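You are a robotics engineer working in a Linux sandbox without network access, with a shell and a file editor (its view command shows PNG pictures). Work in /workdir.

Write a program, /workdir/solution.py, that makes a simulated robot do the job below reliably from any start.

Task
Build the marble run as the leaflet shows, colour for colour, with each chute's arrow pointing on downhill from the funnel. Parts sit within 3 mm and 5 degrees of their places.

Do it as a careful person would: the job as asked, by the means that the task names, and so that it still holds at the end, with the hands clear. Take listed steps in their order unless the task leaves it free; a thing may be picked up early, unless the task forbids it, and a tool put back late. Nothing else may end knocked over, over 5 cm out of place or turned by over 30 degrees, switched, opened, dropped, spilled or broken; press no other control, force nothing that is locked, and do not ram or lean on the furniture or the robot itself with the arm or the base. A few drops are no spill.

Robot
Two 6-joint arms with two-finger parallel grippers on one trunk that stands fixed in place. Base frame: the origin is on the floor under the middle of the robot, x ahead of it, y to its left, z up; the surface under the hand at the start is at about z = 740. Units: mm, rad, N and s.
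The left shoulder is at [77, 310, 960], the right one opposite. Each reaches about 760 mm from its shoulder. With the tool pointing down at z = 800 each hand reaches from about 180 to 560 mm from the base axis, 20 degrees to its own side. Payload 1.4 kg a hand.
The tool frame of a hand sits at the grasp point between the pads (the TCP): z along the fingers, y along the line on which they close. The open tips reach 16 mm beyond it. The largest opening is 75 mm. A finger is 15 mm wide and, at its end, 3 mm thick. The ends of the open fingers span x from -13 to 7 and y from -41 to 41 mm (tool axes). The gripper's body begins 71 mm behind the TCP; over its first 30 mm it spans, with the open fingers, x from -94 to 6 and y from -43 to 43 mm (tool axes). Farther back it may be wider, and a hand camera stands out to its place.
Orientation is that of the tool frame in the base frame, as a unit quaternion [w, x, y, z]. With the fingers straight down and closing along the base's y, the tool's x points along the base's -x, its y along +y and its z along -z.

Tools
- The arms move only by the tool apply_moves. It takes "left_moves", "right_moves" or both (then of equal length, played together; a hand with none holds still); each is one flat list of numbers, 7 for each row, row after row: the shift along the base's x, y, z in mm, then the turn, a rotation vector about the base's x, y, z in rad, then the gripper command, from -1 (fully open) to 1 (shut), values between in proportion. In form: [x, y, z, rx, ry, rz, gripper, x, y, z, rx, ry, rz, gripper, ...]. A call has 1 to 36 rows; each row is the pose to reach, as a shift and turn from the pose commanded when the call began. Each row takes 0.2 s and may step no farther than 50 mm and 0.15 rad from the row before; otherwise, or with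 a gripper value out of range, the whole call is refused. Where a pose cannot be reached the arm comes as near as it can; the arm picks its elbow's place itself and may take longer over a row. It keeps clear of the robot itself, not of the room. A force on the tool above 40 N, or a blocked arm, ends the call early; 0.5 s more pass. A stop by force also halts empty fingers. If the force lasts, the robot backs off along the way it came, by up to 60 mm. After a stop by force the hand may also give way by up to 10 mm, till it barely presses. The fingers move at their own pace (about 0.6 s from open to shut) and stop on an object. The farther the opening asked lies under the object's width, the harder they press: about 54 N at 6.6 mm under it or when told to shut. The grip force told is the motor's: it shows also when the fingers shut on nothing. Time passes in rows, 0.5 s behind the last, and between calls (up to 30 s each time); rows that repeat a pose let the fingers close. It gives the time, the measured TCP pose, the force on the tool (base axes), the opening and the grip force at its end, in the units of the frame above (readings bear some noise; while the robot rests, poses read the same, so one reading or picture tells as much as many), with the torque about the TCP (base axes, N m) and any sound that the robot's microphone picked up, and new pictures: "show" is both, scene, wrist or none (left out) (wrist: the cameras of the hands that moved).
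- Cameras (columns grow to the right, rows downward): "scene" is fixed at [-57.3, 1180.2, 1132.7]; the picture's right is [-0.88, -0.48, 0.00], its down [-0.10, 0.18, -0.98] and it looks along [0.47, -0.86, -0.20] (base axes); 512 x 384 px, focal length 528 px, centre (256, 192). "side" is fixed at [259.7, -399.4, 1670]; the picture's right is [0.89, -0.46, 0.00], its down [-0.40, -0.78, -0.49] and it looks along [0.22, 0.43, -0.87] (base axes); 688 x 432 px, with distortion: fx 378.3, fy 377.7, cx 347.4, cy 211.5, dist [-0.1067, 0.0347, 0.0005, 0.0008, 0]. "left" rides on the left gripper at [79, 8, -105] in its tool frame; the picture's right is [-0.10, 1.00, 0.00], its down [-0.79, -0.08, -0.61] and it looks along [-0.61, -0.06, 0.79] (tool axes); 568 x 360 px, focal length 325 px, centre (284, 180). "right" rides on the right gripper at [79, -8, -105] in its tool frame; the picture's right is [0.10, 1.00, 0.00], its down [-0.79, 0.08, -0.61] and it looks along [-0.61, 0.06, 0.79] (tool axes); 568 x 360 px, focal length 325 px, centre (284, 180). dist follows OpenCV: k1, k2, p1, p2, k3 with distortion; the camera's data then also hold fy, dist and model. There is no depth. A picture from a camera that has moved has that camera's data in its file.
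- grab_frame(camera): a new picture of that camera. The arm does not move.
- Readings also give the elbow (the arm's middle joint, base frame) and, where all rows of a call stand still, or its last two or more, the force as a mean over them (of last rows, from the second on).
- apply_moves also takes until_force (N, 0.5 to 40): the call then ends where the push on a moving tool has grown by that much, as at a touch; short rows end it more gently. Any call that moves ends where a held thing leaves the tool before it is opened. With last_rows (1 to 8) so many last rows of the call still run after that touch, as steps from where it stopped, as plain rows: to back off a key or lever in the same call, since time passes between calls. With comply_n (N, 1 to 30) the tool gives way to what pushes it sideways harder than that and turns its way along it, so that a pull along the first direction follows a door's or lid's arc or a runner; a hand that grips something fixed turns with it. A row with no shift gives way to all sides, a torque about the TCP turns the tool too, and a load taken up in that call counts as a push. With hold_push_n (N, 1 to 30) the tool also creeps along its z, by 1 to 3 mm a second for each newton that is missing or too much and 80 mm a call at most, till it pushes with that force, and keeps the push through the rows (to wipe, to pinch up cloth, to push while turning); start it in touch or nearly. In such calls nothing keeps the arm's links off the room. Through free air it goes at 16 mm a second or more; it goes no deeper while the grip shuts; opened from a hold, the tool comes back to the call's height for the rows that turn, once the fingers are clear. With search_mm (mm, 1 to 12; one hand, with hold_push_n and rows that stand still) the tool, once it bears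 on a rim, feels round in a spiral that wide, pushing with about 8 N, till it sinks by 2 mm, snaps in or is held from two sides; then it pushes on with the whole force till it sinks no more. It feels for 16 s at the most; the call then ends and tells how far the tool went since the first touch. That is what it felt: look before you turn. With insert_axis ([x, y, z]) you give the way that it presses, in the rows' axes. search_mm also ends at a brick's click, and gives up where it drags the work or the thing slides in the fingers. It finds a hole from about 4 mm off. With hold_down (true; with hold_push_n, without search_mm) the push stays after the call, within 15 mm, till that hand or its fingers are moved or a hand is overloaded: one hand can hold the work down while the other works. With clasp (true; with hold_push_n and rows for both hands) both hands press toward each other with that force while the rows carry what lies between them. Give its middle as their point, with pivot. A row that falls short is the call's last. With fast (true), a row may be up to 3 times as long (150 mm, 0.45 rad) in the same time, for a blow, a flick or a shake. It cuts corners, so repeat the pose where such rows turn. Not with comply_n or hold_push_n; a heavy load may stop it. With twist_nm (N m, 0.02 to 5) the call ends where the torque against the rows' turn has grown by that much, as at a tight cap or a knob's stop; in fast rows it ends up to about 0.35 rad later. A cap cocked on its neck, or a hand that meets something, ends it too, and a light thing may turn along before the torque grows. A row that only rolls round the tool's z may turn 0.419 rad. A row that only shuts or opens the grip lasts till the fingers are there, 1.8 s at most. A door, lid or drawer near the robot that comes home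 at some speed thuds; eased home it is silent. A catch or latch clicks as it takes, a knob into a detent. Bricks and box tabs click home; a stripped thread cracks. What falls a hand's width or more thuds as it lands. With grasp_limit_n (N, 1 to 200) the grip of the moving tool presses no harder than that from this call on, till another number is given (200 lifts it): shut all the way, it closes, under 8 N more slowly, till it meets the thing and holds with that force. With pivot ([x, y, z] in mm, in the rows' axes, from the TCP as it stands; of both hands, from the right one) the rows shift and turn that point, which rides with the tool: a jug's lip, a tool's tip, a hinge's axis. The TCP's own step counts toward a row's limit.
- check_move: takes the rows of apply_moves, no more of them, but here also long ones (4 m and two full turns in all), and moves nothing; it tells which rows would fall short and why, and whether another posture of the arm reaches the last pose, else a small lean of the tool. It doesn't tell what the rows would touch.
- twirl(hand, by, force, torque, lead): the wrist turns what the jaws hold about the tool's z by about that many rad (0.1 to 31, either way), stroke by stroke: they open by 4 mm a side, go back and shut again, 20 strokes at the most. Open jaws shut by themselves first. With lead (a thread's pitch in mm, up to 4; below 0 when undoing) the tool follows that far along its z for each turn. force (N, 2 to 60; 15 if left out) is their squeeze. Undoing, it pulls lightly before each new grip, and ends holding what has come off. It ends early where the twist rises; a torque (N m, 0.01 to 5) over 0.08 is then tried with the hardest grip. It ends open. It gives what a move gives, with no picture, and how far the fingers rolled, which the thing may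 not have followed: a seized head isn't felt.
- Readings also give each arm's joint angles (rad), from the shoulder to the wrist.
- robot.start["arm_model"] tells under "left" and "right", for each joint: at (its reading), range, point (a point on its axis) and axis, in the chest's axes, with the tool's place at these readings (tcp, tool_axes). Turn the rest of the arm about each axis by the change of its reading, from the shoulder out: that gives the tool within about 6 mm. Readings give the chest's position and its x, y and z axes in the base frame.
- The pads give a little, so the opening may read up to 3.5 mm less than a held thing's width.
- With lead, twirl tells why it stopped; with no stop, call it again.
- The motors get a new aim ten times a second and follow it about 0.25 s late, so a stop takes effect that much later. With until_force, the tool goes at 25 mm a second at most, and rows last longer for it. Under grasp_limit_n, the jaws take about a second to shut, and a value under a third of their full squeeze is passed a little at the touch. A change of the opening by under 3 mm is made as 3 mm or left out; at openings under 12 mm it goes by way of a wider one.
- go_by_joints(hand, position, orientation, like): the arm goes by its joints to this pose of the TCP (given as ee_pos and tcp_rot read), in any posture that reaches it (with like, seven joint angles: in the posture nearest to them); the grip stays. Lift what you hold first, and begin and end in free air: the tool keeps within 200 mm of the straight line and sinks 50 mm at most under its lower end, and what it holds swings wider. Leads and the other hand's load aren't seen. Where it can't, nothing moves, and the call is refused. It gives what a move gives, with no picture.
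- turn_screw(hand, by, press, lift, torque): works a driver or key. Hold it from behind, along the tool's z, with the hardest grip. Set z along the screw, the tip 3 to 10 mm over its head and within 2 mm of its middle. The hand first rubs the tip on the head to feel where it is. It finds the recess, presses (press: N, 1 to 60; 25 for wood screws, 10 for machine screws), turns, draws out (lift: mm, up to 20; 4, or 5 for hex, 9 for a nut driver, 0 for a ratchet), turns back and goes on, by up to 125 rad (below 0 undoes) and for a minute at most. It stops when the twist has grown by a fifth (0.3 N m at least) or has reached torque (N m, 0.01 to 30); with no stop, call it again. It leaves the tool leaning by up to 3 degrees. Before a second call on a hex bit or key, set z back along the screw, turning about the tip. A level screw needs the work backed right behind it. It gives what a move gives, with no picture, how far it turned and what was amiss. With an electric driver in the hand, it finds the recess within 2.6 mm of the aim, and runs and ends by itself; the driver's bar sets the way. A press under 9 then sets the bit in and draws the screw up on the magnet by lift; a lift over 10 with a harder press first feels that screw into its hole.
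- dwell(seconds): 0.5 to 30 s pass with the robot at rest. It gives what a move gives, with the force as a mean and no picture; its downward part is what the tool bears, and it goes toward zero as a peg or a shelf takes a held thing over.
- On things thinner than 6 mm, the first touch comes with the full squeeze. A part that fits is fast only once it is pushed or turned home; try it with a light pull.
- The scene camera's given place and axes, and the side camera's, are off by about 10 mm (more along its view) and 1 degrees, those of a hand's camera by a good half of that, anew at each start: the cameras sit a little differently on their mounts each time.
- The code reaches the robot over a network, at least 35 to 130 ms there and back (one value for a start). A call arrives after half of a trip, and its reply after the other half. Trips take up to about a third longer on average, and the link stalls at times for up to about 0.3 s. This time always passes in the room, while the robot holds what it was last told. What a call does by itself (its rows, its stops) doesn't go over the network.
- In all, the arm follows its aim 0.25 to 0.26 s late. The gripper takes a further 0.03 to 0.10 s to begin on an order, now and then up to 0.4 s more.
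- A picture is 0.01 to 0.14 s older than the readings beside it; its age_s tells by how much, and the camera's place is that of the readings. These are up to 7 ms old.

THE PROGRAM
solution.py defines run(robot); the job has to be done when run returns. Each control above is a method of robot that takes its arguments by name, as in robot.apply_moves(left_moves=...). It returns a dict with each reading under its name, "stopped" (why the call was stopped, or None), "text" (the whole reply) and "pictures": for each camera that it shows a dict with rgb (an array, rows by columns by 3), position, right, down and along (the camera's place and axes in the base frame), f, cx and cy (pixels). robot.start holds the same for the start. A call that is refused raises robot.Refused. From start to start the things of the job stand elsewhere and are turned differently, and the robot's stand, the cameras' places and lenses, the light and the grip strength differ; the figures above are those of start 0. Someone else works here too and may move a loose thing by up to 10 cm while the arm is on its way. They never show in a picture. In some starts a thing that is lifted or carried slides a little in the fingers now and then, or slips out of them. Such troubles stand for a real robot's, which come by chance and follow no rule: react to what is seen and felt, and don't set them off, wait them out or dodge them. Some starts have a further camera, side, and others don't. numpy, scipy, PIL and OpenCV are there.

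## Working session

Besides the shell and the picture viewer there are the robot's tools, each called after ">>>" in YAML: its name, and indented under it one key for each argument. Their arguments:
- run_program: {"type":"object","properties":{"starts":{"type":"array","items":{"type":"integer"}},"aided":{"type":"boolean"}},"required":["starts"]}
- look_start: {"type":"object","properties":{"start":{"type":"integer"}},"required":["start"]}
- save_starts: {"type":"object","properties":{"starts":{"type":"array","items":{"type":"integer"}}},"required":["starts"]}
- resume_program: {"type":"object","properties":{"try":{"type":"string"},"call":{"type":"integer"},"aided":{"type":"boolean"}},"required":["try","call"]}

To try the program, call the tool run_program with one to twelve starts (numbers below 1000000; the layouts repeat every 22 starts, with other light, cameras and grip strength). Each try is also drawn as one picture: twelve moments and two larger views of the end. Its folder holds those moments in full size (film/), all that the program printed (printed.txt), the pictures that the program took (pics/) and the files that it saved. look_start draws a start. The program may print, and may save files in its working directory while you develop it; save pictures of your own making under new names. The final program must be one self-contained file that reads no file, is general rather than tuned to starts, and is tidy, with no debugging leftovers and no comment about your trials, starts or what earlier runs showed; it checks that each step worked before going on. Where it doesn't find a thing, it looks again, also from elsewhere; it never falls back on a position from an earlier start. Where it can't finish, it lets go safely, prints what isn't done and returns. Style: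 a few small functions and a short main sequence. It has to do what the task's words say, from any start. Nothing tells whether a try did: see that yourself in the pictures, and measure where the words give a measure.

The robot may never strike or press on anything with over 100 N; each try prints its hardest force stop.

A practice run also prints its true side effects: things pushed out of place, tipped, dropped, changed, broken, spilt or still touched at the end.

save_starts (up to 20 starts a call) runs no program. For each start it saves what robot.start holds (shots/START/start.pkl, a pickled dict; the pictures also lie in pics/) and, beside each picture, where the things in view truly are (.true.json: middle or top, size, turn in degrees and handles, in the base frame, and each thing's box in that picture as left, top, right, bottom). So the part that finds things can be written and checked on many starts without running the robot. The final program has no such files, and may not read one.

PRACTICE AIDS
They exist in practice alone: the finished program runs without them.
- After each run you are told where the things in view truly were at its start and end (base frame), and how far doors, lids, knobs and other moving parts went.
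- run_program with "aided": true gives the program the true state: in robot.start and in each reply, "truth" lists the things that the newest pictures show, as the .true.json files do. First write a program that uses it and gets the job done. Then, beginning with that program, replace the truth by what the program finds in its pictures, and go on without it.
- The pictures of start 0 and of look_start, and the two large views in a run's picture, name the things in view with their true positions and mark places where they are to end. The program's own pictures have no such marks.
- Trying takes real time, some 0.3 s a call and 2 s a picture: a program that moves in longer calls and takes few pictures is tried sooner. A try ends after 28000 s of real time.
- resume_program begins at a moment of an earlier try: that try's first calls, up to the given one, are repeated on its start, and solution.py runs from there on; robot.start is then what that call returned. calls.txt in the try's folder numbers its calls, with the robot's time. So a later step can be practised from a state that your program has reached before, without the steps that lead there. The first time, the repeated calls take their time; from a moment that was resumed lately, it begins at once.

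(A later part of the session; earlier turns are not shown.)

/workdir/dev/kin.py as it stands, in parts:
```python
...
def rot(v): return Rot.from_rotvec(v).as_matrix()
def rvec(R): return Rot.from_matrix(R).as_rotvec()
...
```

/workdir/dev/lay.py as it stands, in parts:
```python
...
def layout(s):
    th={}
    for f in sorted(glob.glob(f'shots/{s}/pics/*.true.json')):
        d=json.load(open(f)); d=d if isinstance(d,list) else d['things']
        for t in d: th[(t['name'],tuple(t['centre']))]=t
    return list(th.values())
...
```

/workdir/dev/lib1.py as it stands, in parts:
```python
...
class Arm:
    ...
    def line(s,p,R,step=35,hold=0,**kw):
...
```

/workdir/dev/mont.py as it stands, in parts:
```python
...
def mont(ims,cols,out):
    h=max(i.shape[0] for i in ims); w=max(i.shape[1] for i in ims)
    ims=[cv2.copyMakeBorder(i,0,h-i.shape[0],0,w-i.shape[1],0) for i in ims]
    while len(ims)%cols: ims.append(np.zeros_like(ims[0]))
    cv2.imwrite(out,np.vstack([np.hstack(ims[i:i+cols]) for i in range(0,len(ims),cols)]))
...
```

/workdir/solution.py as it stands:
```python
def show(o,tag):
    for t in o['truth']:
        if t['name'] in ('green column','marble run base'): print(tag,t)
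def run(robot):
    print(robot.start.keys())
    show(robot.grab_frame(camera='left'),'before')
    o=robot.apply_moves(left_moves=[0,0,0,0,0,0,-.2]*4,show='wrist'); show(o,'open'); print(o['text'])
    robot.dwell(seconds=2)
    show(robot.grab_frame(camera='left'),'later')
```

```bash
cd /workdir; cat dev/lib1.py; cat dev/mk.sh; cat dev/lay.py; cat dev/mont.py
```

```text
# ---------------- experiment helpers
np.set_printoptions(precision=1,suppress=True,linewidth=200)
FING=np.array([[-48.3,1.8,-33.6],[-6.4,-0.3,13.7],[4.7,0.2,15.4],[5.5,2.4,15.2],[5.7,7.3,-12.3],[5.8,23.7,-51.8]])
def nominal(h):
    s=1 if h=='left' else -1
    R=Rot.from_matrix(np.c_[[-.1*s,.995,0],[-.787,-.08*s,-.611],[-.608,-.0615*s,.791]]).as_matrix()
    return np.array([79,7.8*s,-104.7]),R
def fpts(gap,s,n=(24,3,2,10,18)):
    P=[];T=[];F=FING
    for i,k in enumerate(n):
        if gap<20 and i<2: continue
        f=(np.arange(k)+.5)/k
        P.append(F[i]+f[:,None]*(F[i+1]-F[i])); T.append(np.tile(F[i+1]-F[i],(k,1)))
    P=np.vstack(P)+[0,gap/2,0]; T=np.vstack(T)
    return P*[1,s,1],T*[1,s,1]
def proj(X,p,R):
    Y=(X-p)@R; return np.array([283.5,179.5])+324.8*Y[:,:2]/Y[:,2:]
def grad(rgb):
    a=cv2.GaussianBlur(np.sqrt(rgb.astype(np.float32)/255),(0,0),1.0)
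    return cv2.Sobel(a,-1,1,0)/8,cv2.Sobel(a,-1,0,1)/8
def fmodel(gap,p,R):
    X,T=map(np.vstack,zip(fpts(gap,1),fpts(gap,-1)))
    u=proj(X,p,R); t=proj(X+.01*T,p,R)-u; t/=np.linalg.norm(t,axis=1)[:,None]
    return X,u,np.c_[t[:,1],-t[:,0]]
def calibrate(h,shots):
    from scipy.optimize import least_squares
    p0,R0=nominal(h); shots=[(g,grad(a)) for g,a in shots]; best=(0,None)
    sh=np.mgrid[-14:14.1:.7,-14:14.1:.7].reshape(2,-1).T
    for dz in range(-20,21,2):
        sc=0
        for gap,g in shots:
            X,u,n=fmodel(gap,p0,R0); Y=((X-p0)@R0)[None]-np.c_[sh,np.full(len(sh),dz)][:,None]
            m=(np.array([283.5,179.5])+324.8*Y[...,:2]/Y[...,2:]).astype(np.float32)
            e=np.linalg.norm(cv2.remap(g[0],m,None,1)*n[None,:,0,None]+cv2.remap(g[1],m,None,1)*n[None,:,1,None],axis=2)
            sc=sc+(e/(e+.02)).mean(1)
        i=np.argmax(sc)
        if sc[i]>best[0]: best=(sc[i],R0@np.r_[sh[i],dz])
    x=np.r_[best[1],0,0,0]
    for reach in (4,2.5,2.5):
        obs=[]
        for gap,g in shots:
            X,u,n=fmodel(gap,p0+x[:3],R0@rot(x[3:])); t=np.arange(-reach,reach+.01,.25)
            e=np.linalg.norm(sample(g[0],u,n,t)*n[:,0,None,None]+sample(g[1],u,n,t)*n[:,1,None,None],axis=2)
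            w=np.maximum(e-.7*e.max(1,keepdims=True),0); d=(w*t).sum(1)/(w.sum(1)+1e-9)
            obs.append((X,u+d[:,None]*n,n,e.max(1)/(e.max(1)+.02)))
        def rs(x):
            r=np.concatenate([((proj(X,p0+x[:3],R0@rot(x[3:]))-u)*n).sum(1)*w for X,u,n,w in obs])/.5
            return np.r_[np.sign(r)*np.sqrt(np.log1p(r*r))/2,x[:3]/6,x[3:]/.01]
        x=least_squares(rs,x,x_scale=[1,1,1,.005,.005,.005],max_nfev=15).x
    print(h,'mount',x[:3],np.degrees(x[3:]),'score %.2f'%(best[0]/len(shots)))
    return p0+x[:3],R0@rot(x[3:])
def fmask(gap,mp,mR):
    m=np.zeros((360,568),np.uint8)
    for s in (1,-1):
        P=(np.vstack([FING,[[5.8,23.7,-64],[-70,2,-64]]])+[0,gap/2,0])*[1,s,1]
        cv2.fillPoly(m,[np.round(proj(P,mp,mR)).astype(np.int32)],1)
    cv2.fillPoly(m,[np.round(proj(np.array([[9,-70,-62],[9,70,-62],[-60,70,-66],[-60,-70,-66.]]),mp,mR)).astype(np.int32)],1)
    return cv2.dilate(m,np.ones((7,7),np.uint8))
D=np.radians
DB=np.array([5,20,12,11,8,7])/1000
THR=np.array([2,4,4,3,3,3])/1000
KP=np.array([80,80,80,10,10,10.])
def quat(R):
    q=Rot.from_matrix(R).as_quat(); return [float(q[3]),*map(float,q[:3])]
class Rec:
    def __init__(s,robot):
        s.r=robot; s.log=[('start',{},robot.start)]; s.last=robot.start; s.truth=[]; s.note(robot.start)
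    def note(s,o):
        for t in o.get('truth',[]):
            same=[u for u in s.truth if u['name']==t['name']]
            if t['name'] in ('red column','blue column','pink turret'): same=[u for u in same if np.linalg.norm(np.subtract(u['centre'],t['centre']))<30]
            for u in same: s.truth.remove(u)
            s.truth.append(t)
    def call(s,name,**kw):
        out=getattr(s.r,name)(**kw); s.log.append((name,kw,out)); s.note(out)
        if 'left_ee_pos' in out: s.last=out
        return out
    def save(s): pickle.dump(s.log,open('log.pkl','wb'))
    def find(s,name,near=(0,0)): return min([t for t in s.truth if t['name']==name],key=lambda t:np.hypot(t['centre'][0]-near[0],t['centre'][1]-near[1]))
class Arm:
    def __init__(s,r,h,g=-1):
        s.r=r; s.h=h; s.k=Kin(r.log[0][2],h); s.g=g; s.sync(); s.E=(np.zeros(3),np.eye(3)); s.held=None; s.n=0; s.way=np.zeros(6); s.lag=np.array([DB,DB])*.85
    def pose(s):
        q=s.r.last[s.h+'_tcp_rot']; return np.array(s.r.last[s.h+'_ee_pos']),Rot.from_quat([*q[1:],q[0]]).as_matrix()
    def q(s): return s.k.ik(*s.pose(),np.array(s.r.last[s.h+'_joint angles'])[J])[0]
    def sync(s):
        p,R=s.pose(); s.qc=s.q()
        s.r.call('go_by_joints',hand=s.h,position=[float(v) for v in p],orientation=quat(R))
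    def rows(s,qs,**kw):
        p0,R0=s.k.fk(s.qc)[:2]; rows=[]
        for q in qs:
            p,R=s.k.fk(q)[:2]; rows+=[*(p-p0),*rvec(R@R0.T),s.g]
        o=s.r.call('apply_moves',**{s.h+'_moves':[float(v) for v in rows]},**kw); s.qc=qs[-1]; s.r.log[-1]+=(s.qc,)
        extra=[l for l in o['text'].split('\n') if not l.startswith(('time','left_','right_','chest','left joints','right joints'))]
        if extra or o['stopped']: print('  !',o['stopped'],extra)
        return o
    def true(s):
        p,R=s.pose(); return p+s.E[0],s.E[1]@R
    def target(s,p,R):
        q,e=s.k.ik(np.array(p,float)-s.E[0],s.E[1].T@R,s.q())
        if e>1 or q[2]<.33: print('  unreachable',p,e,q)
        return q
    def follow(s,path,hold=0,**kw):
        q0=s.q(); lag=s.qc-q0; prev=q0; qs=[]; way=s.way.copy(); total=np.abs(np.array(path)-q0).max(0); still=total<THR
        for q in path:
            d=q-prev; prev=q; sg=np.where((np.abs(d)>1e-3)&~still,np.sign(d),way)
            lag=np.where(sg!=way,sg*np.where(sg>0,s.lag[0],s.lag[1]),lag); way=sg
            lag=np.where(still,lag,way*np.maximum(lag*way,.7*np.where(way>0,s.lag[0],s.lag[1])))
            qs.append(np.where(still,s.qc,q+lag))
        full=[]; prev=s.qc
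        for q in qs:
            p0,R0=s.k.fk(prev)[:2]; p1,R1=s.k.fk(q)[:2]; n=int(max(np.linalg.norm(p1-p0)/47,np.linalg.norm(rvec(R1@R0.T))/.14))+1
            full+=[prev+(q-prev)*(i+1)/n for i in range(n)]; prev=q
        o=s.rows(full+full[-1:]*hold,**kw); q=s.q(); moved=(q-q0); lag=s.qc-q; s.way=way
        for j in range(6):
            if total[j]>.01 and 0<lag[j]*way[j]<2*DB[j]: s.lag[int(way[j]<0),j]+=.3*(abs(lag[j])-s.lag[int(way[j]<0),j])
        s.r.log[-1]+=((q0,path[-1],q,way.copy()),)
        return o
    def line(s,p,R,step=35,hold=0,**kw):
        p0,R0=s.true(); w=rvec(R@R0.T); p=np.array(p,float)
        n=max(1,int(np.ceil(max(np.linalg.norm(p-p0)/step,np.linalg.norm(w)/0.11))))
        qs=[]; q=s.q()
        for i in range(1,n+1):
            q=s.k.ik(p0+(p-p0)*i/n-s.E[0],s.E[1].T@rot(w*i/n)@R0,q)[0]; qs.append(q)
        o=s.follow(qs,hold,**kw)
        if np.linalg.norm(p-p0)<60: print('    line',p-p0,'err',s.true()[0]-p,np.degrees(rvec(s.true()[1]@R.T)))
        return o
    def grip(s,g,**kw): s.g=g; return s.rows([s.qc]*4,**kw)
    def look(s,tag=''):
        o=s.r.call('grab_frame',camera=s.h); pic=o['pictures'][s.h]; cam=Cam(pic)
        p,R=s.true(); cam.p=p+R@s.mp; cam.R=R@s.mR
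        tr=[t for t in o['truth'] if t['name'].split()[-1] in ('column','turret','funnel','chute','base')]
        s.seen=tr; things=[from_truth(t) for t in tr if t['tilt']<3]
        block=fmask(s.r.last[s.h+'_finger_gap'],s.mp,s.mR)
        C,res,sd=fitcam(cam,classes(cam.rgb),things,block,s.n==0)
        Rt=cam.R@s.mR.T; pt=cam.p-Rt@s.mp; pr,Rr=s.pose(); s.E=(pt-pr,Rt@Rr.T)
        if tag: print('  look',tag,'tcp',pt,'moved by',pt-p,'E',s.E[0],np.degrees(rvec(s.E[1])),len(C),'mad %.2f'%np.median(abs(res)))
        s.n+=1; cv2.imwrite('v_%s_%02d.png'%(s.h[0],s.n),draw(cam,[from_truth(t) for t in tr],block,1))
    def head(s,p): return np.arctan2(p[1]-s.k.pt[0][1],p[0]-s.k.pt[0][0])
    def calib(s):
        st=s.r.log[0][2]; o=s.r.call('grab_frame',camera=s.h)
        s.mp,s.mR=calibrate(s.h,[(st[s.h+'_finger_gap'],st['pictures'][s.h]['rgb']),(s.r.last[s.h+'_finger_gap'],o['pictures'][s.h]['rgb'])])
    def part(s):
        p,R=s.true(); t=min([t for t in s.seen if t['name']==s.held],key=lambda t:np.linalg.norm(np.array(t['centre'])-p))
        return t
    def state(s,tag=''):
        o=s.r.last; h=s.h
        print('  ',tag,'t',o['time'],'tcp',s.true()[0],'F',o[h+'_wrist_force'],'T',o[h+'_ft_torque'],'gap',o[h+'_finger_gap'],o[h+'_grasp_force'],'lag',(s.qc-s.q())*1000)
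    def jt(s,F,at,q=None):
        p,R,pts,axs=s.k.fk(s.q() if q is None else q); return np.cross(axs,p+at-pts)@(s.E[1].T@np.array(F,float))/1000/KP
def socket(r,c):
    b=r.find('marble run base'); x,y=dict(red=(-55,55),blue=(55,55),yellow=(55,-55),green=(-55,-55))[c]
    return np.array([*b['centre'][:2],770])+rot([0,0,D(b['yaw'])])@[x,y,0]
def short(t): return '%s %s yaw %s tilt %s z %s'%(t['name'],t['centre'],t['yaw'],t['tilt'],t['foot_top_z'])
Z=np.array([0,0,1.])
def pick(a,t,pitch,zg=40,at=(-6,0,-4),gap=58,dh=0,off=(0,0,0)):
    c=np.array([*t['centre'][:2],t['foot_top_z'][0]+zg])+off; R=aim(a.head(c)+dh,D(pitch)); p=c-R@at
    a.g=1-2*gap/75
    a.line(p+100*Z,R,hold=2); a.look('over')
    a.line(p+55*Z,R,hold=1); a.look('near')
    a.line(p+20*Z,R,step=12); a.look(); a.line(p+7*Z,R,step=5); a.line(p,R,step=4); a.look('at')
    a.grip(1); a.state('gripped'); a.held=t['name']
    p,R=a.true(); a.line(p+100*Z,R,step=20,hold=1); a.look('lifted'); print('   held',short(a.part()))

def fine(a,P,loc,n=3,tol=.6):
    """wrist-only correction of the xy of tool point loc"""
    for i in range(n):
        p,R=a.true(); e=(P-p-R@loc)[:2]
        if np.linalg.norm(e)<tol: break
        q=a.q(); pp,RR,pts,axs=a.k.fk(q); Jm=np.cross(axs,pp+RR@loc-pts)[3:5,:2].T
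        d=np.linalg.solve(Jm,e); lag=a.qc-q; qc=a.qc.copy()
        for j in (3,4):
            if abs(d[j-3])>.002: qc[j]=q[j]+d[j-3]+np.sign(d[j-3])*DB[j]*.8
        a.rows([qc]*2); p,R=a.true(); print('    fine',e,'->',(P-p-R@loc)[:2],'d',d*1000,(a.q()-q)*1000)
def foot(a):
    t=a.part(); return np.array([*t['centre'][:2],t['centre'][2]-t['size'][2]/2])
#!/bin/bash
cd /workdir; (sed '/^if __name__/,$d' dev/kin.py; sed '/^from kin/d' dev/vis0.py; cat dev/lib1.py dev/$1.py) > solution.py
import sys; sys.path.insert(0,'dev')
from kin import *
import json,glob
def layout(s):
    th={}
    for f in sorted(glob.glob(f'shots/{s}/pics/*.true.json')):
        d=json.load(open(f)); d=d if isinstance(d,list) else d['things']
        for t in d: th[(t['name'],tuple(t['centre']))]=t
    return list(th.values())
if __name__=='__main__':
  for s in range(22):
    T=layout(s); b=[t for t in T if 'base' in t['name']][0]
    r=lambda p:(round(np.hypot(p[0]-60,p[1]-300)),round(np.hypot(p[0]-60,p[1]+300)))
    so={c:np.array(b['centre'])+rot([0,0,np.radians(b['yaw'])])@[x,y,0] for c,(x,y) in dict(red=(-55,55),blue=(55,55),yel=(55,-55),grn=(-55,-55)).items()}
    far=lambda n:max([t for t in T if t['name']==n],key=lambda t:t['centre'][0])['centre']
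    f=lambda p:'(%d,%d) %d'%(p[0],p[1],min(r(p)))
    print(s,len(T),'base',b['centre'][:2],b['yaw'],'red',r(so['red']),'blue',r(so['blue']),'| col',f(far('red column')),'tur',f(far('pink turret')),'fun',f(far('yellow funnel')))
  st=pickle.load(open('shots/0/start.pkl','rb')); np.set_printoptions(precision=3,suppress=True)
  k=Kin(st,'right'); print(*k.fk(np.array([0,0,np.pi/2,np.pi/2,np.pi/2,0])),k.lim,sep='\n'); print(st['arm_model']['right'])
import sys, cv2, numpy as np, os
def mont(ims,cols,out):
    h=max(i.shape[0] for i in ims); w=max(i.shape[1] for i in ims)
    ims=[cv2.copyMakeBorder(i,0,h-i.shape[0],0,w-i.shape[1],0) for i in ims]
    while len(ims)%cols: ims.append(np.zeros_like(ims[0]))
    cv2.imwrite(out,np.vstack([np.hstack(ims[i:i+cols]) for i in range(0,len(ims),cols)]))
if __name__=='__main__':
    out,cols,sc=sys.argv[1],int(sys.argv[2]),float(sys.argv[3])
    ims=[]
    for f in sys.argv[4:]:
        a=cv2.imread(f)
        if 'left' in f or 'right' in f: a=a[::-1,::-1]
        a=cv2.resize(a,None,fx=sc,fy=sc,interpolation=cv2.INTER_CUBIC)
        cv2.putText(a,os.path.basename(f)[:-4],(3,14),0,0.5,(255,255,255),1)
        ims.append(a)
    mont(ims,cols,out)
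```

```bash
cd /workdir; export OPENBLAS_NUM_THREADS=1; python dev/lay.py; cat dev/e7.py; cat dev/c1.py
```

```text
0 15 base [574.0, 42.0] -95.0 red (610, 695) blue (647, 631) | col (692,-102) 662 tur (740,-203) 687 fun (713,284) 653
1 15 base [603.0, 48.0] -114.0 red (655, 721) blue (657, 634) | col (737,-120) 701 tur (733,-198) 681 fun (730,249) 672
2 15 base [609.0, 53.0] -110.0 red (655, 730) blue (663, 647) | col (689,-108) 658 tur (747,-218) 692 fun (694,280) 634
3 15 base [571.0, 51.0] -91.0 red (600, 697) blue (642, 637) | col (723,21) 719 tur (701,-218) 646 fun (723,270) 664
4 15 base [569.0, 44.0] -79.0 red (585, 687) blue (647, 647) | col (602,-103) 577 tur (724,-227) 668 fun (685,271) 626
5 15 base [592.0, -7.0] -94.0 red (644, 684) blue (688, 628) | col (684,-181) 635 tur (683,-248) 625 fun (709,202) 656
6 15 base [626.0, 50.0] -110.0 red (673, 743) blue (679, 661) | col (749,-110) 715 tur (772,-194) 720 fun (700,277) 640
7 15 base [546.0, 67.0] -99.0 red (580, 687) blue (609, 613) | col (692,-113) 659 tur (753,-189) 702 fun (708,234) 651
8 15 base [590.0, 24.0] -89.0 red (624, 697) blue (673, 645) | col (750,-21) 744 tur (764,-168) 716 fun (721,204) 668
9 15 base [631.0, 60.0] -96.0 red (660, 752) blue (689, 689) | col (716,-87) 690 tur (738,-221) 683 fun (708,256) 649
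10 15 base [580.0, 50.0] -69.0 red (580, 694) blue (655, 671) | col (694,-130) 656 tur (704,-220) 649 fun (718,243) 660
11 15 base [570.0, 57.0] -80.0 red (583, 696) blue (642, 653) | col (689,-93) 662 tur (712,-224) 656 fun (706,225) 650
12 15 base [560.0, 50.0] -96.0 red (595, 688) blue (631, 621) | col (703,-107) 671 tur (724,-181) 675 fun (731,162) 685
13 15 base [619.0, 19.0] -83.0 red (645, 716) blue (702, 677) | col (712,-142) 671 tur (690,-277) 630 fun (683,231) 627
14 15 base [612.0, 59.0] -74.0 red (615, 728) blue (680, 698) | col (722,-105) 690 tur (744,-203) 691 fun (728,284) 668
15 15 base [531.0, -100.0] -77.0 red (612, 577) blue (695, 560) | col (709,-245) 651 tur (656,-343) 598 fun (661,106) 632
16 15 base [563.0, 45.0] -72.0 red (569, 679) blue (642, 651) | col (737,-93) 708 tur (687,-245) 629 fun (707,265) 648
17 15 base [609.0, 50.0] -109.0 red (655, 728) blue (665, 647) | col (690,-129) 653 tur (702,-247) 644 fun (760,249) 702
18 15 base [604.0, 16.0] -86.0 red (636, 703) blue (690, 658) | col (683,-131) 646 tur (665,-301) 605 fun (731,199) 679
19 15 base [546.0, 60.0] -80.0 red (559, 679) blue (619, 634) | col (716,-130) 678 tur (691,-221) 636 fun (702,292) 642
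20 15 base [541.0, 52.0] -87.0 red (566, 672) blue (617, 617) | col (706,-111) 673 tur (709,-235) 652 fun (771,240) 714
21 15 base [586.0, -17.0] -82.0 red (627, 669) blue (692, 634) | col (731,-120) 695 tur (744,-191) 693 fun (713,239) 656
[ 281.004 -300.194 1043.635]
[[-1.  0.  0.]
 [ 0.  1. -0.]
 [-0. -0. -1.]]
[[  60.    -300.2    919.   ]
 [  79.954 -300.187  959.9  ]
 [  80.067 -300.187 1223.923]
 [ 325.01  -300.143 1283.923]
 [ 364.545 -300.213 1209.868]
 [ 324.986 -300.188 1174.617]]
[[ 0.  0.  1.]
 [ 0.  1.  0.]
 [ 0.  1. -0.]
 [ 0.  1. -0.]
 [-1.  0.  0.]
 [-0. -0. -1.]]
[[-2.583  3.019]
 [-1.536  2.059]
 [ 0.035  3.054]
 [-1.536  1.536]
 [ 0.035  3.107]
 [-2.059  2.059]]
{'at': [0.32585, 0.2974, 0.0, 1.5783, 1.25699, 1.56067, 0.32306], 'range': [[-2.58309, 3.01942], [-1.53589, 2.05949], [0.0, 0.0], [0.03491, 3.05433], [-1.53589, 1.53589], [0.03491, 3.10669], [-2.05949, 2.05949]], 'point': [[60.0, -300.0, -40.9], [78.9, -293.6, 0.0], [78.9, -293.6, 0.0], [152.3, -268.8, 252.4], [390.7, -188.2, 236.1], [428.8, -175.4, 162.4], [391.5, -187.6, 126.8]], 'axis': [[0.0, 0.0, 1.0], [-0.3201, 0.9474, 0.0], [0.0, 0.0, 0.0], [-0.3201, 0.9474, 0.0], [-0.3201, 0.9474, 0.0], [-0.9474, -0.32, -0.0089], [0.0052, 0.0124, -0.9999]], 'slides': [False, False, False, False, False, False, False], 'tcp': [348.2, -186.1, -4.4], 'tool_axes': [[-1.0, -0.0027, -0.0053], [-0.0028, 0.9999, 0.0124], [0.0052, 0.0124, -0.9999]]}
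def putback(a):
    p,R=a.true(); h=a.part()['foot_top_z'][0]-740
    a.line(p-(h-10)*Z,R,step=15); a.line(p-(h-1)*Z,R,step=4); a.look('down'); print('   down',short(a.part()))
    a.grip(a.open); p,R=a.true(); a.line(p+60*Z,R,step=15); a.look(); print('   left',short(a.part())); a.held=None
def shake(a):
    p,R=a.true(); a.line(p+[-60,30,0],R); a.line(p,R); a.look(); print('   shaken',short(a.part()),a.r.last[a.h+'_finger_gap'])
def run(robot):
    r=Rec(robot)
    try:
        a=Arm(r,'left'); a.line([420,280,1000],aim(0,D(20)),hold=2); a.calib(); a.look('survey')
        t=r.find('orange chute'); ax=rot([0,0,D(t['yaw'])])[:,0]
        for off,zg in ((-55,47),(55,42)):
            t=r.find('orange chute'); ax=rot([0,0,D(t['yaw'])])[:,0]
            a.open=-.4; R=aim(0,D(35)); tip=R@[4.7,0,15.4]
            pick(a,t,35,zg=zg,at=(4.7,0,15.4)-R.T@[5,0,0],gap=52,off=ax*off,dh=D(0)); shake(a); putback(a)
        t=r.find('green column'); pick(a,t,30); s=socket(r,'green')
        p0,R0=a.true(); loc=R0.T@(foot(a)-p0); Rn=rot([0,0,a.head(s)-a.head(p0)])@R0
        a.line(s+30*Z-Rn@loc,Rn,hold=1); a.look(); p0,R0=a.true(); loc=R0.T@(foot(a)-p0)
        a.line(s+12*Z-Rn@loc,Rn,step=6); a.look(); a.line(s+4*Z-Rn@loc,Rn,step=4); fine(a,s,loc); a.line(s-9*Z-Rn@loc,Rn,step=3); a.look(); print(short(a.part()))
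        q0=a.qc.copy(); dq=a.jt([0,0,-25],a.pose()[1]@loc); a.rows([q0+dq*f for f in (.2,.4,.6,.8,1,1,1,1,1,.8,.6,.4,.2,0)]); a.state('pushed')
        p,R=a.true(); a.line(p+20*Z,R,step=4); a.look(); print('pull',short(a.part()),short(r.find('marble run base')))
        a.line(p,R,step=4); a.grip(-.5); a.line(p+100*Z,R); a.held=None
        t=r.find('yellow funnel'); a.open=.3; hd=a.head(t['centre']); R=aim(0,D(50))
        pick(a,t,50,zg=51,at=(4.7,0,15.4)-R.T@[-2,0,0],gap=26,off=38*np.array([-np.sin(hd),np.cos(hd),0]),dh=-38/650); shake(a); putback(a)
        a.line([380,400,1000],aim(0,D(20)))
        a=Arm(r,'right'); a.line([420,-280,1000],aim(0,D(20)),hold=2); a.calib(); a.look('survey')
        t=r.find('pink turret',(740,-200)); a.open=-.7; R=aim(0,D(50))
        pick(a,t,50,zg=20,at=(4.7,0,15.4)-R.T@[0,0,0],gap=64,dh=D(12)); shake(a); putback(a)
    finally:
        r.save()
import sys; sys.path.insert(0,'dev')
exec(open('dev/kin.py').read().split('if __name__')[0]); exec(open('dev/vis0.py').read().replace('from kin import *','')); exec(open('dev/lib1.py').read())
from lay import layout
import glob
F,M=pickle.load(open('tmp/finger.pkl','rb'))
keys=[(s,h) for s in (1,12,20) for h in ('left','right')]+[(s,h) for s in range(40) if s not in (1,12,20) for h in ('left','right')]
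mount={k:(m[0]+[0,0,1.2],m[1]) for k,m in zip(keys,M)}
pickle.dump(mount,open('tmp/mount.pkl','wb'))
out=[]
def add(s,h,o,things):
    cam=Cam(o['pictures'][h]); block=fmask(o[h+'_finger_gap'],*mount[s,h]); prob=classes(cam.rgb)
    try: C,r,sd=fitcam(cam,prob,things,block)
    except Exception: return
    n=len(contour(cam,things,block))
    if n<150 or len(C)<.6*n or np.median(abs(r))>.7: return
    out.append(dict(s=s,h=h,cam=cam,things=things,block=block,o={k:v for k,v in o.items() if k!='pictures'}))
for s in range(40):
    st=pickle.load(open(f'shots/{s}/start.pkl','rb')); things=[from_truth(t) for t in layout(s) if t['name'].split()[-1] in ('column','turret','funnel','chute','base')]
    for h in ('left','right'): add(s,h,st,things)
print(len(out))
for run in sorted(glob.glob('runs/00[56]_*')):
    s=int(run.split('start')[1]); L=pickle.load(open(run+'/log.pkl','rb')); lay=[t for t in layout(s) if t['name'].split()[-1] in ('column','turret','funnel','chute')]
    base=[t for t in layout(s) if 'base' in t['name']][0]
    for e in L[1:]:
        o=e[2]
        for t in o.get('truth',[]):
            if 'base' in t['name']: base=t
        if len(e[1].get('right_moves',e[1].get('left_moves',[])))==35: continue
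        for h in o.get('pictures',{}): add(s,h,o,[from_truth(t) for t in lay+[base]])
    print(run,len(out))
for d in out: d['cam']=d['cam'].__dict__; d['things']=[(t.name,t.p,t.R) for t in d['things']]
pickle.dump(out,open('tmp/labelled.pkl','wb'))
```

View /workdir/start0/pics/000_side.png

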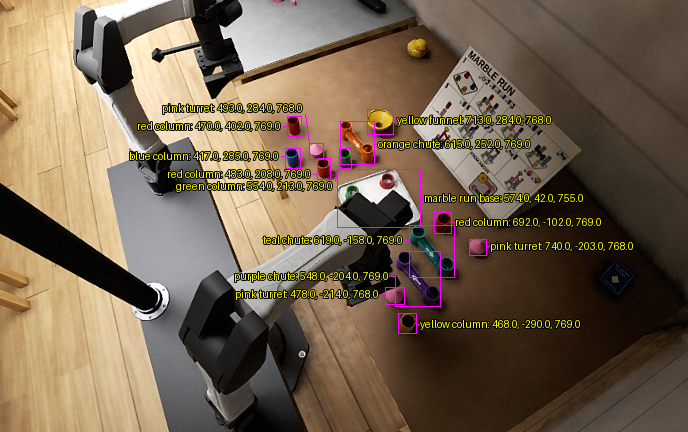

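View /workdir/start0/pics/000_scene.png

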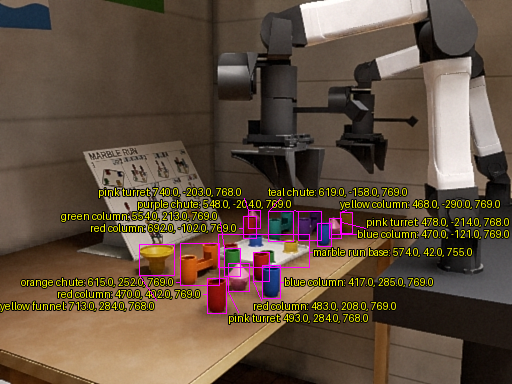

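```bash
cd /workdir; export OPENBLAS_NUM_THREADS=1; cat > dev/top.py <<'E'
import sys; sys.path.insert(0,'dev')
from lay import *
from mont import mont
import cv2
C=dict(red=(0,0,220),orange=(0,130,255),yellow=(0,220,230),green=(0,170,0),teal=(170,170,0),blue=(220,60,0),purple=(180,0,140),pink=(200,150,255))
def top(T,s,k=.5):
    im=np.full((int(520*k),int(1000*k),3),60,np.uint8)
    px=lambda p:(int((500-p[1])*k),int((850-p[0])*k))
    for t in T:
        c,n=t['name'].split()[0],t['name'].split()[-1]; p=np.array(t['centre'][:2]); R=rot([0,0,np.radians(t['yaw'])])[:2,:2]
        if n=='base':
            cv2.fillPoly(im,[np.array([px(p+R@[x,y]) for x,y in ((-95,-95),(95,-95),(95,95),(-95,95))])],(230,230,230))
            for cc,(x,y) in dict(red=(-55,55),blue=(55,55),yellow=(55,-55),green=(-55,-55)).items(): cv2.circle(im,px(p+R@[x,y]),int(18*k),C[cc],2)
        elif n=='chute':
            cv2.line(im,px(p+R@[-55,0]),px(p+R@[55,0]),C[c],int(25*k))
            for x in (-55,55): cv2.circle(im,px(p+R@[x,0]),int(18*k),C[c],-1)
            cv2.circle(im,px(p+R@[55,0]),3,(0,0,0),-1)
        elif c in C and n in ('column','turret','funnel'): cv2.circle(im,px(p),int(dict(column=18,turret=22,funnel=40)[n]*k),C[c],-1)
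    cv2.putText(im,str(s),(5,20),0,.6,(255,255,255),1); cv2.rectangle(im,(0,0),im.shape[1::-1],(0,0,0))
    return im
if __name__=='__main__': mont([top(layout(s),s,.4) for s in range(22)],4,'tmp/a.png')
E
python dev/top.py; python - <<'E'
import sys; sys.path.insert(0,'dev')
from lay import *
for t in layout(0): print(t)
E
```

```text
{'name': 'marble run base', 'centre': [574.0, 42.0, 755.0], 'size': [190.0, 190.0, 30.0], 'yaw': -95.0, 'tilt': 0, 'foot_top_z': [740.0, 770.0], 'box': [337, 169, 420, 227]}
{'name': 'red column', 'centre': [483.0, 208.0, 769.0], 'size': [35.0, 35.0, 58.0], 'yaw': -56.0, 'tilt': 0, 'foot_top_z': [740.0, 798.0], 'box': [317, 158, 330, 179]}
{'name': 'red column', 'centre': [692.0, -102.0, 769.0], 'size': [35.0, 35.0, 58.0], 'yaw': -77.0, 'tilt': 0, 'foot_top_z': [740.0, 798.0], 'box': [434, 212, 451, 233]}
{'name': 'red column', 'centre': [470.0, 402.0, 769.0], 'size': [35.0, 35.0, 58.0], 'yaw': -125.0, 'tilt': 0, 'foot_top_z': [740.0, 798.0], 'box': [287, 116, 301, 136]}
{'name': 'blue column', 'centre': [470.0, -121.0, 769.0], 'size': [35.0, 35.0, 58.0], 'yaw': -103.0, 'tilt': 0, 'foot_top_z': [740.0, 798.0]}
{'name': 'blue column', 'centre': [417.0, 285.0, 769.0], 'size': [35.0, 35.0, 58.0], 'yaw': -98.0, 'tilt': 0, 'foot_top_z': [740.0, 798.0], 'box': [285, 148, 300, 168]}
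{'name': 'yellow column', 'centre': [468.0, -290.0, 769.0], 'size': [35.0, 35.0, 58.0], 'yaw': -98.0, 'tilt': 0, 'foot_top_z': [740.0, 798.0], 'box': [398, 313, 416, 333]}
{'name': 'green column', 'centre': [554.0, 213.0, 769.0], 'size': [35.0, 35.0, 58.0], 'yaw': -90.0, 'tilt': 0, 'foot_top_z': [740.0, 798.0], 'box': [339, 148, 351, 168]}
{'name': 'orange chute', 'centre': [615.0, 252.0, 769.0], 'size': [145.0, 35.0, 58.0], 'yaw': -82.0, 'tilt': 0, 'foot_top_z': [740.0, 798.0], 'box': [340, 121, 374, 164]}
{'name': 'purple chute', 'centre': [548.0, -204.0, 769.0], 'size': [145.0, 35.0, 58.0], 'yaw': 96.0, 'tilt': 0, 'foot_top_z': [740.0, 798.0], 'box': [395, 251, 440, 306]}
{'name': 'teal chute', 'centre': [619.0, -158.0, 769.0], 'size': [145.0, 35.0, 58.0], 'yaw': -82.0, 'tilt': 0, 'foot_top_z': [740.0, 798.0], 'box': [409, 225, 454, 277]}
{'name': 'yellow funnel', 'centre': [713.0, 284.0, 768.0], 'size': [78.0, 78.0, 57.0], 'yaw': -110.0, 'tilt': 0, 'foot_top_z': [740.0, 797.0], 'box': [367, 109, 393, 134]}
{'name': 'pink turret', 'centre': [478.0, -214.0, 768.0], 'size': [44.0, 44.0, 56.0], 'yaw': -77.0, 'tilt': 0, 'foot_top_z': [740.0, 796.0], 'box': [385, 287, 404, 304]}
{'name': 'pink turret', 'centre': [493.0, 284.0, 768.0], 'size': [44.0, 44.0, 56.0], 'yaw': -65.0, 'tilt': 0, 'foot_top_z': [740.0, 796.0], 'box': [309, 143, 323, 159]}
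{'name': 'pink turret', 'centre': [740.0, -203.0, 768.0], 'size': [44.0, 44.0, 56.0], 'yaw': -61.0, 'tilt': 0, 'foot_top_z': [740.0, 796.0], 'box': [469, 239, 486, 255]}
```

View /workdir/tmp/a.png

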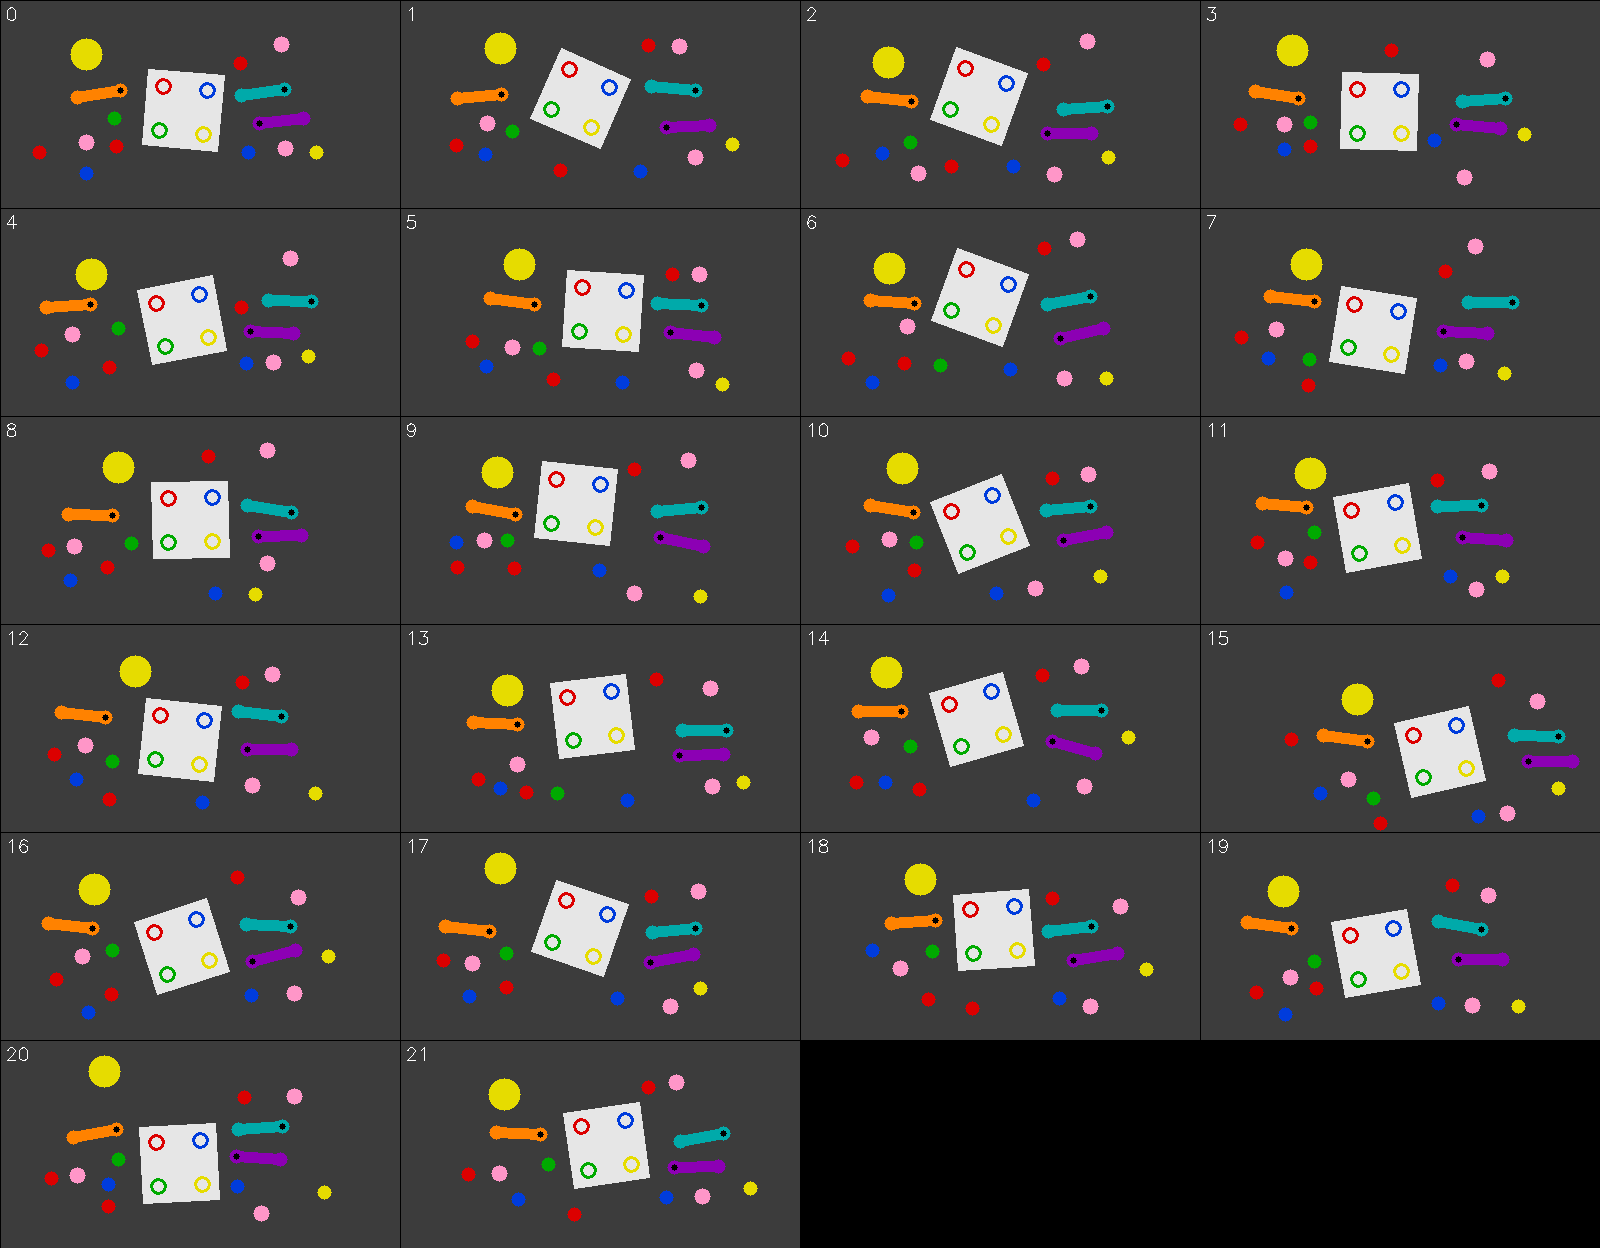

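```bash
cd /workdir; export OPENBLAS_NUM_THREADS=1; ls runs; cat > dev/k2.py <<'E'
import sys,glob,pickle; sys.path.insert(0,'dev')
from kin import *
from scipy.optimize import least_squares
np.set_printoptions(precision=3,suppress=True,linewidth=200)
def fk(q,x,y0):
    sx,sz,l1,l2,e,l3,tx,tz,x0=x[:9]
    q=q+np.r_[x[9:15]]
    R=rot([0,0,q[0]]); p=np.array([x0,y0,sz])+R@[sx,0,0]
    R=R@rot([0,q[1],0]); p=p+R@[0,0,l1]
    R=R@rot([0,q[2]-np.pi/2,0]); p=p+R@[l2,0,e]
    R=R@rot([0,q[3]-np.pi/2,0]); p=p+R@[0,0,-l3]
    R=R@rot([-(q[4]-np.pi/2),0,0])@rot([0,0,-q[5]])@np.diag([-1.,1,-1])
    return p+R@[tx,0,tz],R
for f in sorted(glob.glob('runs/00[5-9]*/log.pkl'))[::2]:
    L=pickle.load(open(f,'rb')); st=L[0][2]
    for h,s in (('left',1),('right',-1)):
        D=[(np.array(o[h+'_joint angles'])[J],np.array(o[h+'_ee_pos']),Rot.from_quat(np.roll(o[h+'_tcp_rot'],-1)).as_matrix()) for o in [e[2] for e in L] if h+'_ee_pos' in o]
        D=[d for i,d in enumerate(D) if i==0 or abs(d[0]-D[i-1][0]).max()>.01]
        if len(D)<6: continue
        c=np.array(st['chest position']); x0=np.r_[20,c[2],264,245,60,70,44,170,60+c[0],np.zeros(6),300*s+c[1]]
        def rs(x):
            r=[]
            for q,p,R in D:
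                pp,RR=fk(q,x,x[15]); r+=[*(pp-p)/.3,*rvec(RR@R.T)/.0008]
            return np.r_[r,(x-x0)/np.r_[[1,1,1,1,1,5,1,5,1],[.002]*6,1]]
        r=least_squares(rs,x0); print(f[5:16],h,len(D),c,'rms0 %.2f rms %.2f'%(np.std(rs(x0)),np.std(r.fun)),r.x[:9],r.x[9:15]*1000,r.x[15])
o=L[5][2]; print({k:v for k,v in o.items() if k not in('pictures','truth','text')})
E
python dev/k2.py
```

```text
003_start0
004_start0
004_start1
005_start0
005_start1
005_start14
005_start17
005_start26
005_start3
006_start1
006_start12
006_start20
007_start0
008_start0
009_start0
010_start0
011_start0
005_start0/ left 14 [ -0.   -0.2 959.9] rms0 492.30 rms 348.40 [-416.082 1010.653  233.493  173.814   20.254   87.653  185.759  150.594  710.71 ] [-301.574 -223.504  122.862  100.998  -57.178  -76.436] 177.51655211023837
005_start0/ right 13 [ -0.   -0.2 959.9] rms0 1.26 rms 1.07 [ 19.397 960.245 264.328 244.978  59.997  72.873  44.007 167.681  60.269] [ 0.652  0.741 -0.58  -0.577  0.505  0.665] -300.1478438176748
005_start14 left 14 [  0.   -0.2 959.9] rms0 459.60 rms 309.32 [-389.12  1001.12   244.117  166.022   31.362 -330.639  189.399  578.592  682.265] [-373.793 -177.39    93.997   84.891   -9.166  -79.52 ] 182.6477586958163
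005_start14 right 13 [  0.   -0.2 959.9] rms0 1.36 rms 1.14 [ 20.137 960.35  263.903 244.652  60.107  74.824  43.869 165.996  59.884] [ 0.121  0.112 -0.202 -0.013  0.033  0.016] -300.0184470290314
005_start26 left 14 [ -0.2  -0.1 959.9] rms0 470.11 rms 263.22 [-463.46  1033.461  205.806  169.982   32.047 -351.456  132.982  610.21   696.602] [-337.655 -133.115   74.469   65.085   57.257   86.159] 198.15364020742177
005_start26 right 14 [ -0.2  -0.1 959.9] rms0 1.23 rms 1.00 [ 20.149 960.118 263.947 245.058  59.82   73.32   44.235 166.902  60.156] [-0.162 -0.198  0.291  0.101  0.052  0.051] -299.8528632738561
006_start1/ left 16 [  0.1   0.1 960. ] rms0 470.05 rms 279.96 [-495.48   977.638  240.644  176.719   30.266 -125.367  123.557  366.893  719.765] [-336.481 -178.34    98.207   85.462   40.173   91.311] 178.66943073489387
006_start1/ right 16 [  0.1   0.1 960. ] rms0 1.37 rms 1.09 [ 20.304 959.794 263.88  244.856  59.976  75.514  44.069 164.572  60.073] [-0.256 -0.201  0.083  0.094 -0.232 -0.405] -299.93998616732176
006_start20 left 16 [  0.1  -0.1 960. ] rms0 456.29 rms 253.70 [-416.282  963.585  250.073  178.956   30.144 -180.941  132.701  407.961  648.394] [-409.899 -173.146   93.828   80.421   82.391   89.796] 180.02941031145457
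006_start20 right 16 [  0.1  -0.1 960. ] rms0 1.20 rms 1.08 [ 20.634 959.835 263.944 244.442  59.966  72.166  44.382 167.86   60.458] [ 0.321 -0.192  0.182  0.283  0.18   0.149] -300.01784913177846
008_start0/ left 57 [ -0.   -0.2 959.9] rms0 503.48 rms 110.89 [-370.994 1022.186  279.484  146.071    0.813   84.06   244.53   186.277  701.303] [-499.792 -194.307  122.904   88.639  188.835   80.755] 90.1866918727892
{'stopped': None, 'time': 6.4, 'left_ee_pos': [554.1, 213.0, 865.3], 'left_tcp_rot': [0.294, 0.059, 0.953, -0.038], 'left_wrist_force': [-9.5, 3.0, -0.4], 'left_mean force': [-8.32, 1.7, -0.39], 'left_ft_torque': [0.02, 0.05, 0.02], 'left_finger_gap': 57.9, 'left_grasp_force': 0.2, 'left_joint angles': [0.166, 0.59, 0.0, 1.59, 0.36, 1.557, 0.047], 'left_elbow': [225.0, 271.9, 1179.0], 'right_ee_pos': [348.1, -186.2, 955.7], 'right_tcp_rot': [0.003, -0.001, 1.0, 0.006], 'right_wrist_force': [0.7, -0.7, 0.1], 'right_mean force': [0.17, -0.2, 0.06], 'right_ft_torque': [0.0, -0.02, 0.02], 'right_finger_gap': 75.0, 'right_grasp_force': 0.1, 'right_joint angles': [0.325, 0.297, 0.0, 1.578, 1.257, 1.56, 0.323], 'right_elbow': [151.8, -268.9, 1211.8], "left joints allow a turn about the tool's z of": [2.094, -2.094], 'chest position': [-0.0, -0.2, 959.9], 'chest axes': [[1.0, 0.0, 0.0], [0.0, 1.0, 0.0], [0.0, 0.0, 1.0]]}
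```

```bash
cd /workdir; export OPENBLAS_NUM_THREADS=1; python - <<'E'
import pickle
st=pickle.load(open('shots/0/start.pkl','rb')); print(st['arm_model']['left'])
E
sed -i "s/D=\[(np.array(o\[h+'_joint angles'\])\[J\]/D=[(np.array(o[h+'_joint angles'])[J]*[-s,1,1,1,1,-s]+0/" dev/k2.py; python dev/k2.py | head -20
```

```text
{'at': [-0.51889, 0.10123, 0.0, 1.67691, 1.36729, 1.58371, -0.51278], 'range': [[-2.58309, 3.01942], [-1.53589, 2.05949], [0.0, 0.0], [0.03491, 3.05433], [-1.53589, 1.53589], [0.03491, 3.10669], [-2.05949, 2.05949]], 'point': [[60.0, 300.0, -40.9], [77.4, 309.9, 0.0], [77.4, 309.9, 0.0], [100.5, 323.1, 262.7], [319.5, 448.1, 271.0], [353.5, 467.6, 196.8], [318.9, 448.4, 161.7]], 'axis': [[0.0, 0.0, -1.0], [-0.4959, 0.8684, 0.0], [0.0, 0.0, 0.0], [-0.4959, 0.8684, 0.0], [-0.4959, 0.8684, 0.0], [0.8684, 0.4959, -0.0037], [0.0096, -0.0093, 0.9999]], 'slides': [False, False, False, False, False, False, False], 'tcp': [273.6, 449.3, 31.1], 'tool_axes': [[-0.9999, -0.0061, 0.0095], [-0.006, 0.9999, 0.0094], [-0.0096, 0.0093, -0.9999]]}
005_start0/ left 14 [ -0.   -0.2 959.9] rms0 111.25 rms 87.99 [ 43.455 953.607 235.624 241.514  80.665 286.291  38.655 -60.275  35.62 ] [142.354  34.043 -29.132  -8.044 -62.466 127.158] 242.0690326125091
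005_start0/ right 13 [ -0.   -0.2 959.9] rms0 1.26 rms 1.07 [ 19.397 960.245 264.328 244.978  59.997  72.873  44.007 167.681  60.269] [ 0.652  0.741 -0.58  -0.577  0.505  0.665] -300.1478438176748
005_start14 left 14 [  0.   -0.2 959.9] rms0 73.77 rms 64.67 [ 26.368 943.636 257.91  244.647  67.744 321.612  34.891 -96.393  45.278] [ 64.92   14.998 -11.575  -3.901 -21.476  59.041] 274.4621570470907
005_start14 right 13 [  0.   -0.2 959.9] rms0 1.36 rms 1.14 [ 20.137 960.35  263.903 244.652  60.107  74.824  43.869 165.996  59.884] [ 0.121  0.112 -0.202 -0.013  0.033  0.016] -300.0184470290314
005_start26 left 14 [ -0.2  -0.1 959.9] rms0 94.70 rms 86.56 [  20.616  945.805  255.741  243.28    68.221  357.712   34.523 -131.307   53.115] [ 38.543  13.266 -10.484  -2.014  13.999  34.435] 281.63218377776974
005_start26 right 14 [ -0.2  -0.1 959.9] rms0 1.23 rms 1.00 [ 20.149 960.118 263.947 245.058  59.82   73.32   44.235 166.902  60.156] [-0.162 -0.198  0.291  0.101  0.052  0.051] -299.8528632738561
006_start1/ left 16 [  0.1   0.1 960. ] rms0 102.86 rms 93.69 [  19.451  947.526  259.454  244.263   66.371  350.363   36.628 -120.428   53.908] [46.89   8.718 -7.113 -0.693 15.002 41.446] 276.95297180559027
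006_start1/ right 16 [  0.1   0.1 960. ] rms0 1.37 rms 1.09 [ 20.304 959.794 263.88  244.856  59.976  75.514  44.069 164.572  60.073] [-0.256 -0.201  0.083  0.094 -0.232 -0.405] -299.93998616732176
006_start20 left 16 [  0.1  -0.1 960. ] rms0 140.64 rms 123.03 [ -10.64   954.755  275.861  245.525   56.969  384.989   33.076 -138.501   81.535] [-101.505   -2.825    2.589   -0.508   48.552  -89.442] 335.55739937742754
006_start20 right 16 [  0.1  -0.1 960. ] rms0 1.20 rms 1.08 [ 20.634 959.835 263.944 244.442  59.966  72.166  44.382 167.86   60.458] [ 0.321 -0.192  0.182  0.283  0.18   0.149] -300.01784913177846
008_start0/ left 57 [ -0.   -0.2 959.9] rms0 32.33 rms 11.24 [  9.685 967.218 273.014 243.435  62.732 183.176  45.512  78.504  63.944] [-61.502  -2.552  -0.621   2.433  32.645 -50.613] 328.0698525946982
{'stopped': None, 'time': 6.4, 'left_ee_pos': [554.1, 213.0, 865.3], 'left_tcp_rot': [0.294, 0.059, 0.953, -0.038], 'left_wrist_force': [-9.5, 3.0, -0.4], 'left_mean force': [-8.32, 1.7, -0.39], 'left_ft_torque': [0.02, 0.05, 0.02], 'left_finger_gap': 57.9, 'left_grasp_force': 0.2, 'left_joint angles': [0.166, 0.59, 0.0, 1.59, 0.36, 1.557, 0.047], 'left_elbow': [225.0, 271.9, 1179.0], 'right_ee_pos': [348.1, -186.2, 955.7], 'right_tcp_rot': [0.003, -0.001, 1.0, 0.006], 'right_wrist_force': [0.7, -0.7, 0.1], 'right_mean force': [0.17, -0.2, 0.06], 'right_ft_torque': [0.0, -0.02, 0.02], 'right_finger_gap': 75.0, 'right_grasp_force': 0.1, 'right_joint angles': [0.325, 0.297, 0.0, 1.578, 1.257, 1.56, 0.323], 'right_elbow': [151.8, -268.9, 1211.8], "left joints allow a turn about the tool's z of": [2.094, -2.094], 'chest position': [-0.0, -0.2, 959.9], 'chest axes': [[1.0, 0.0, 0.0], [0.0, 1.0, 0.0], [0.0, 0.0, 1.0]]}
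```

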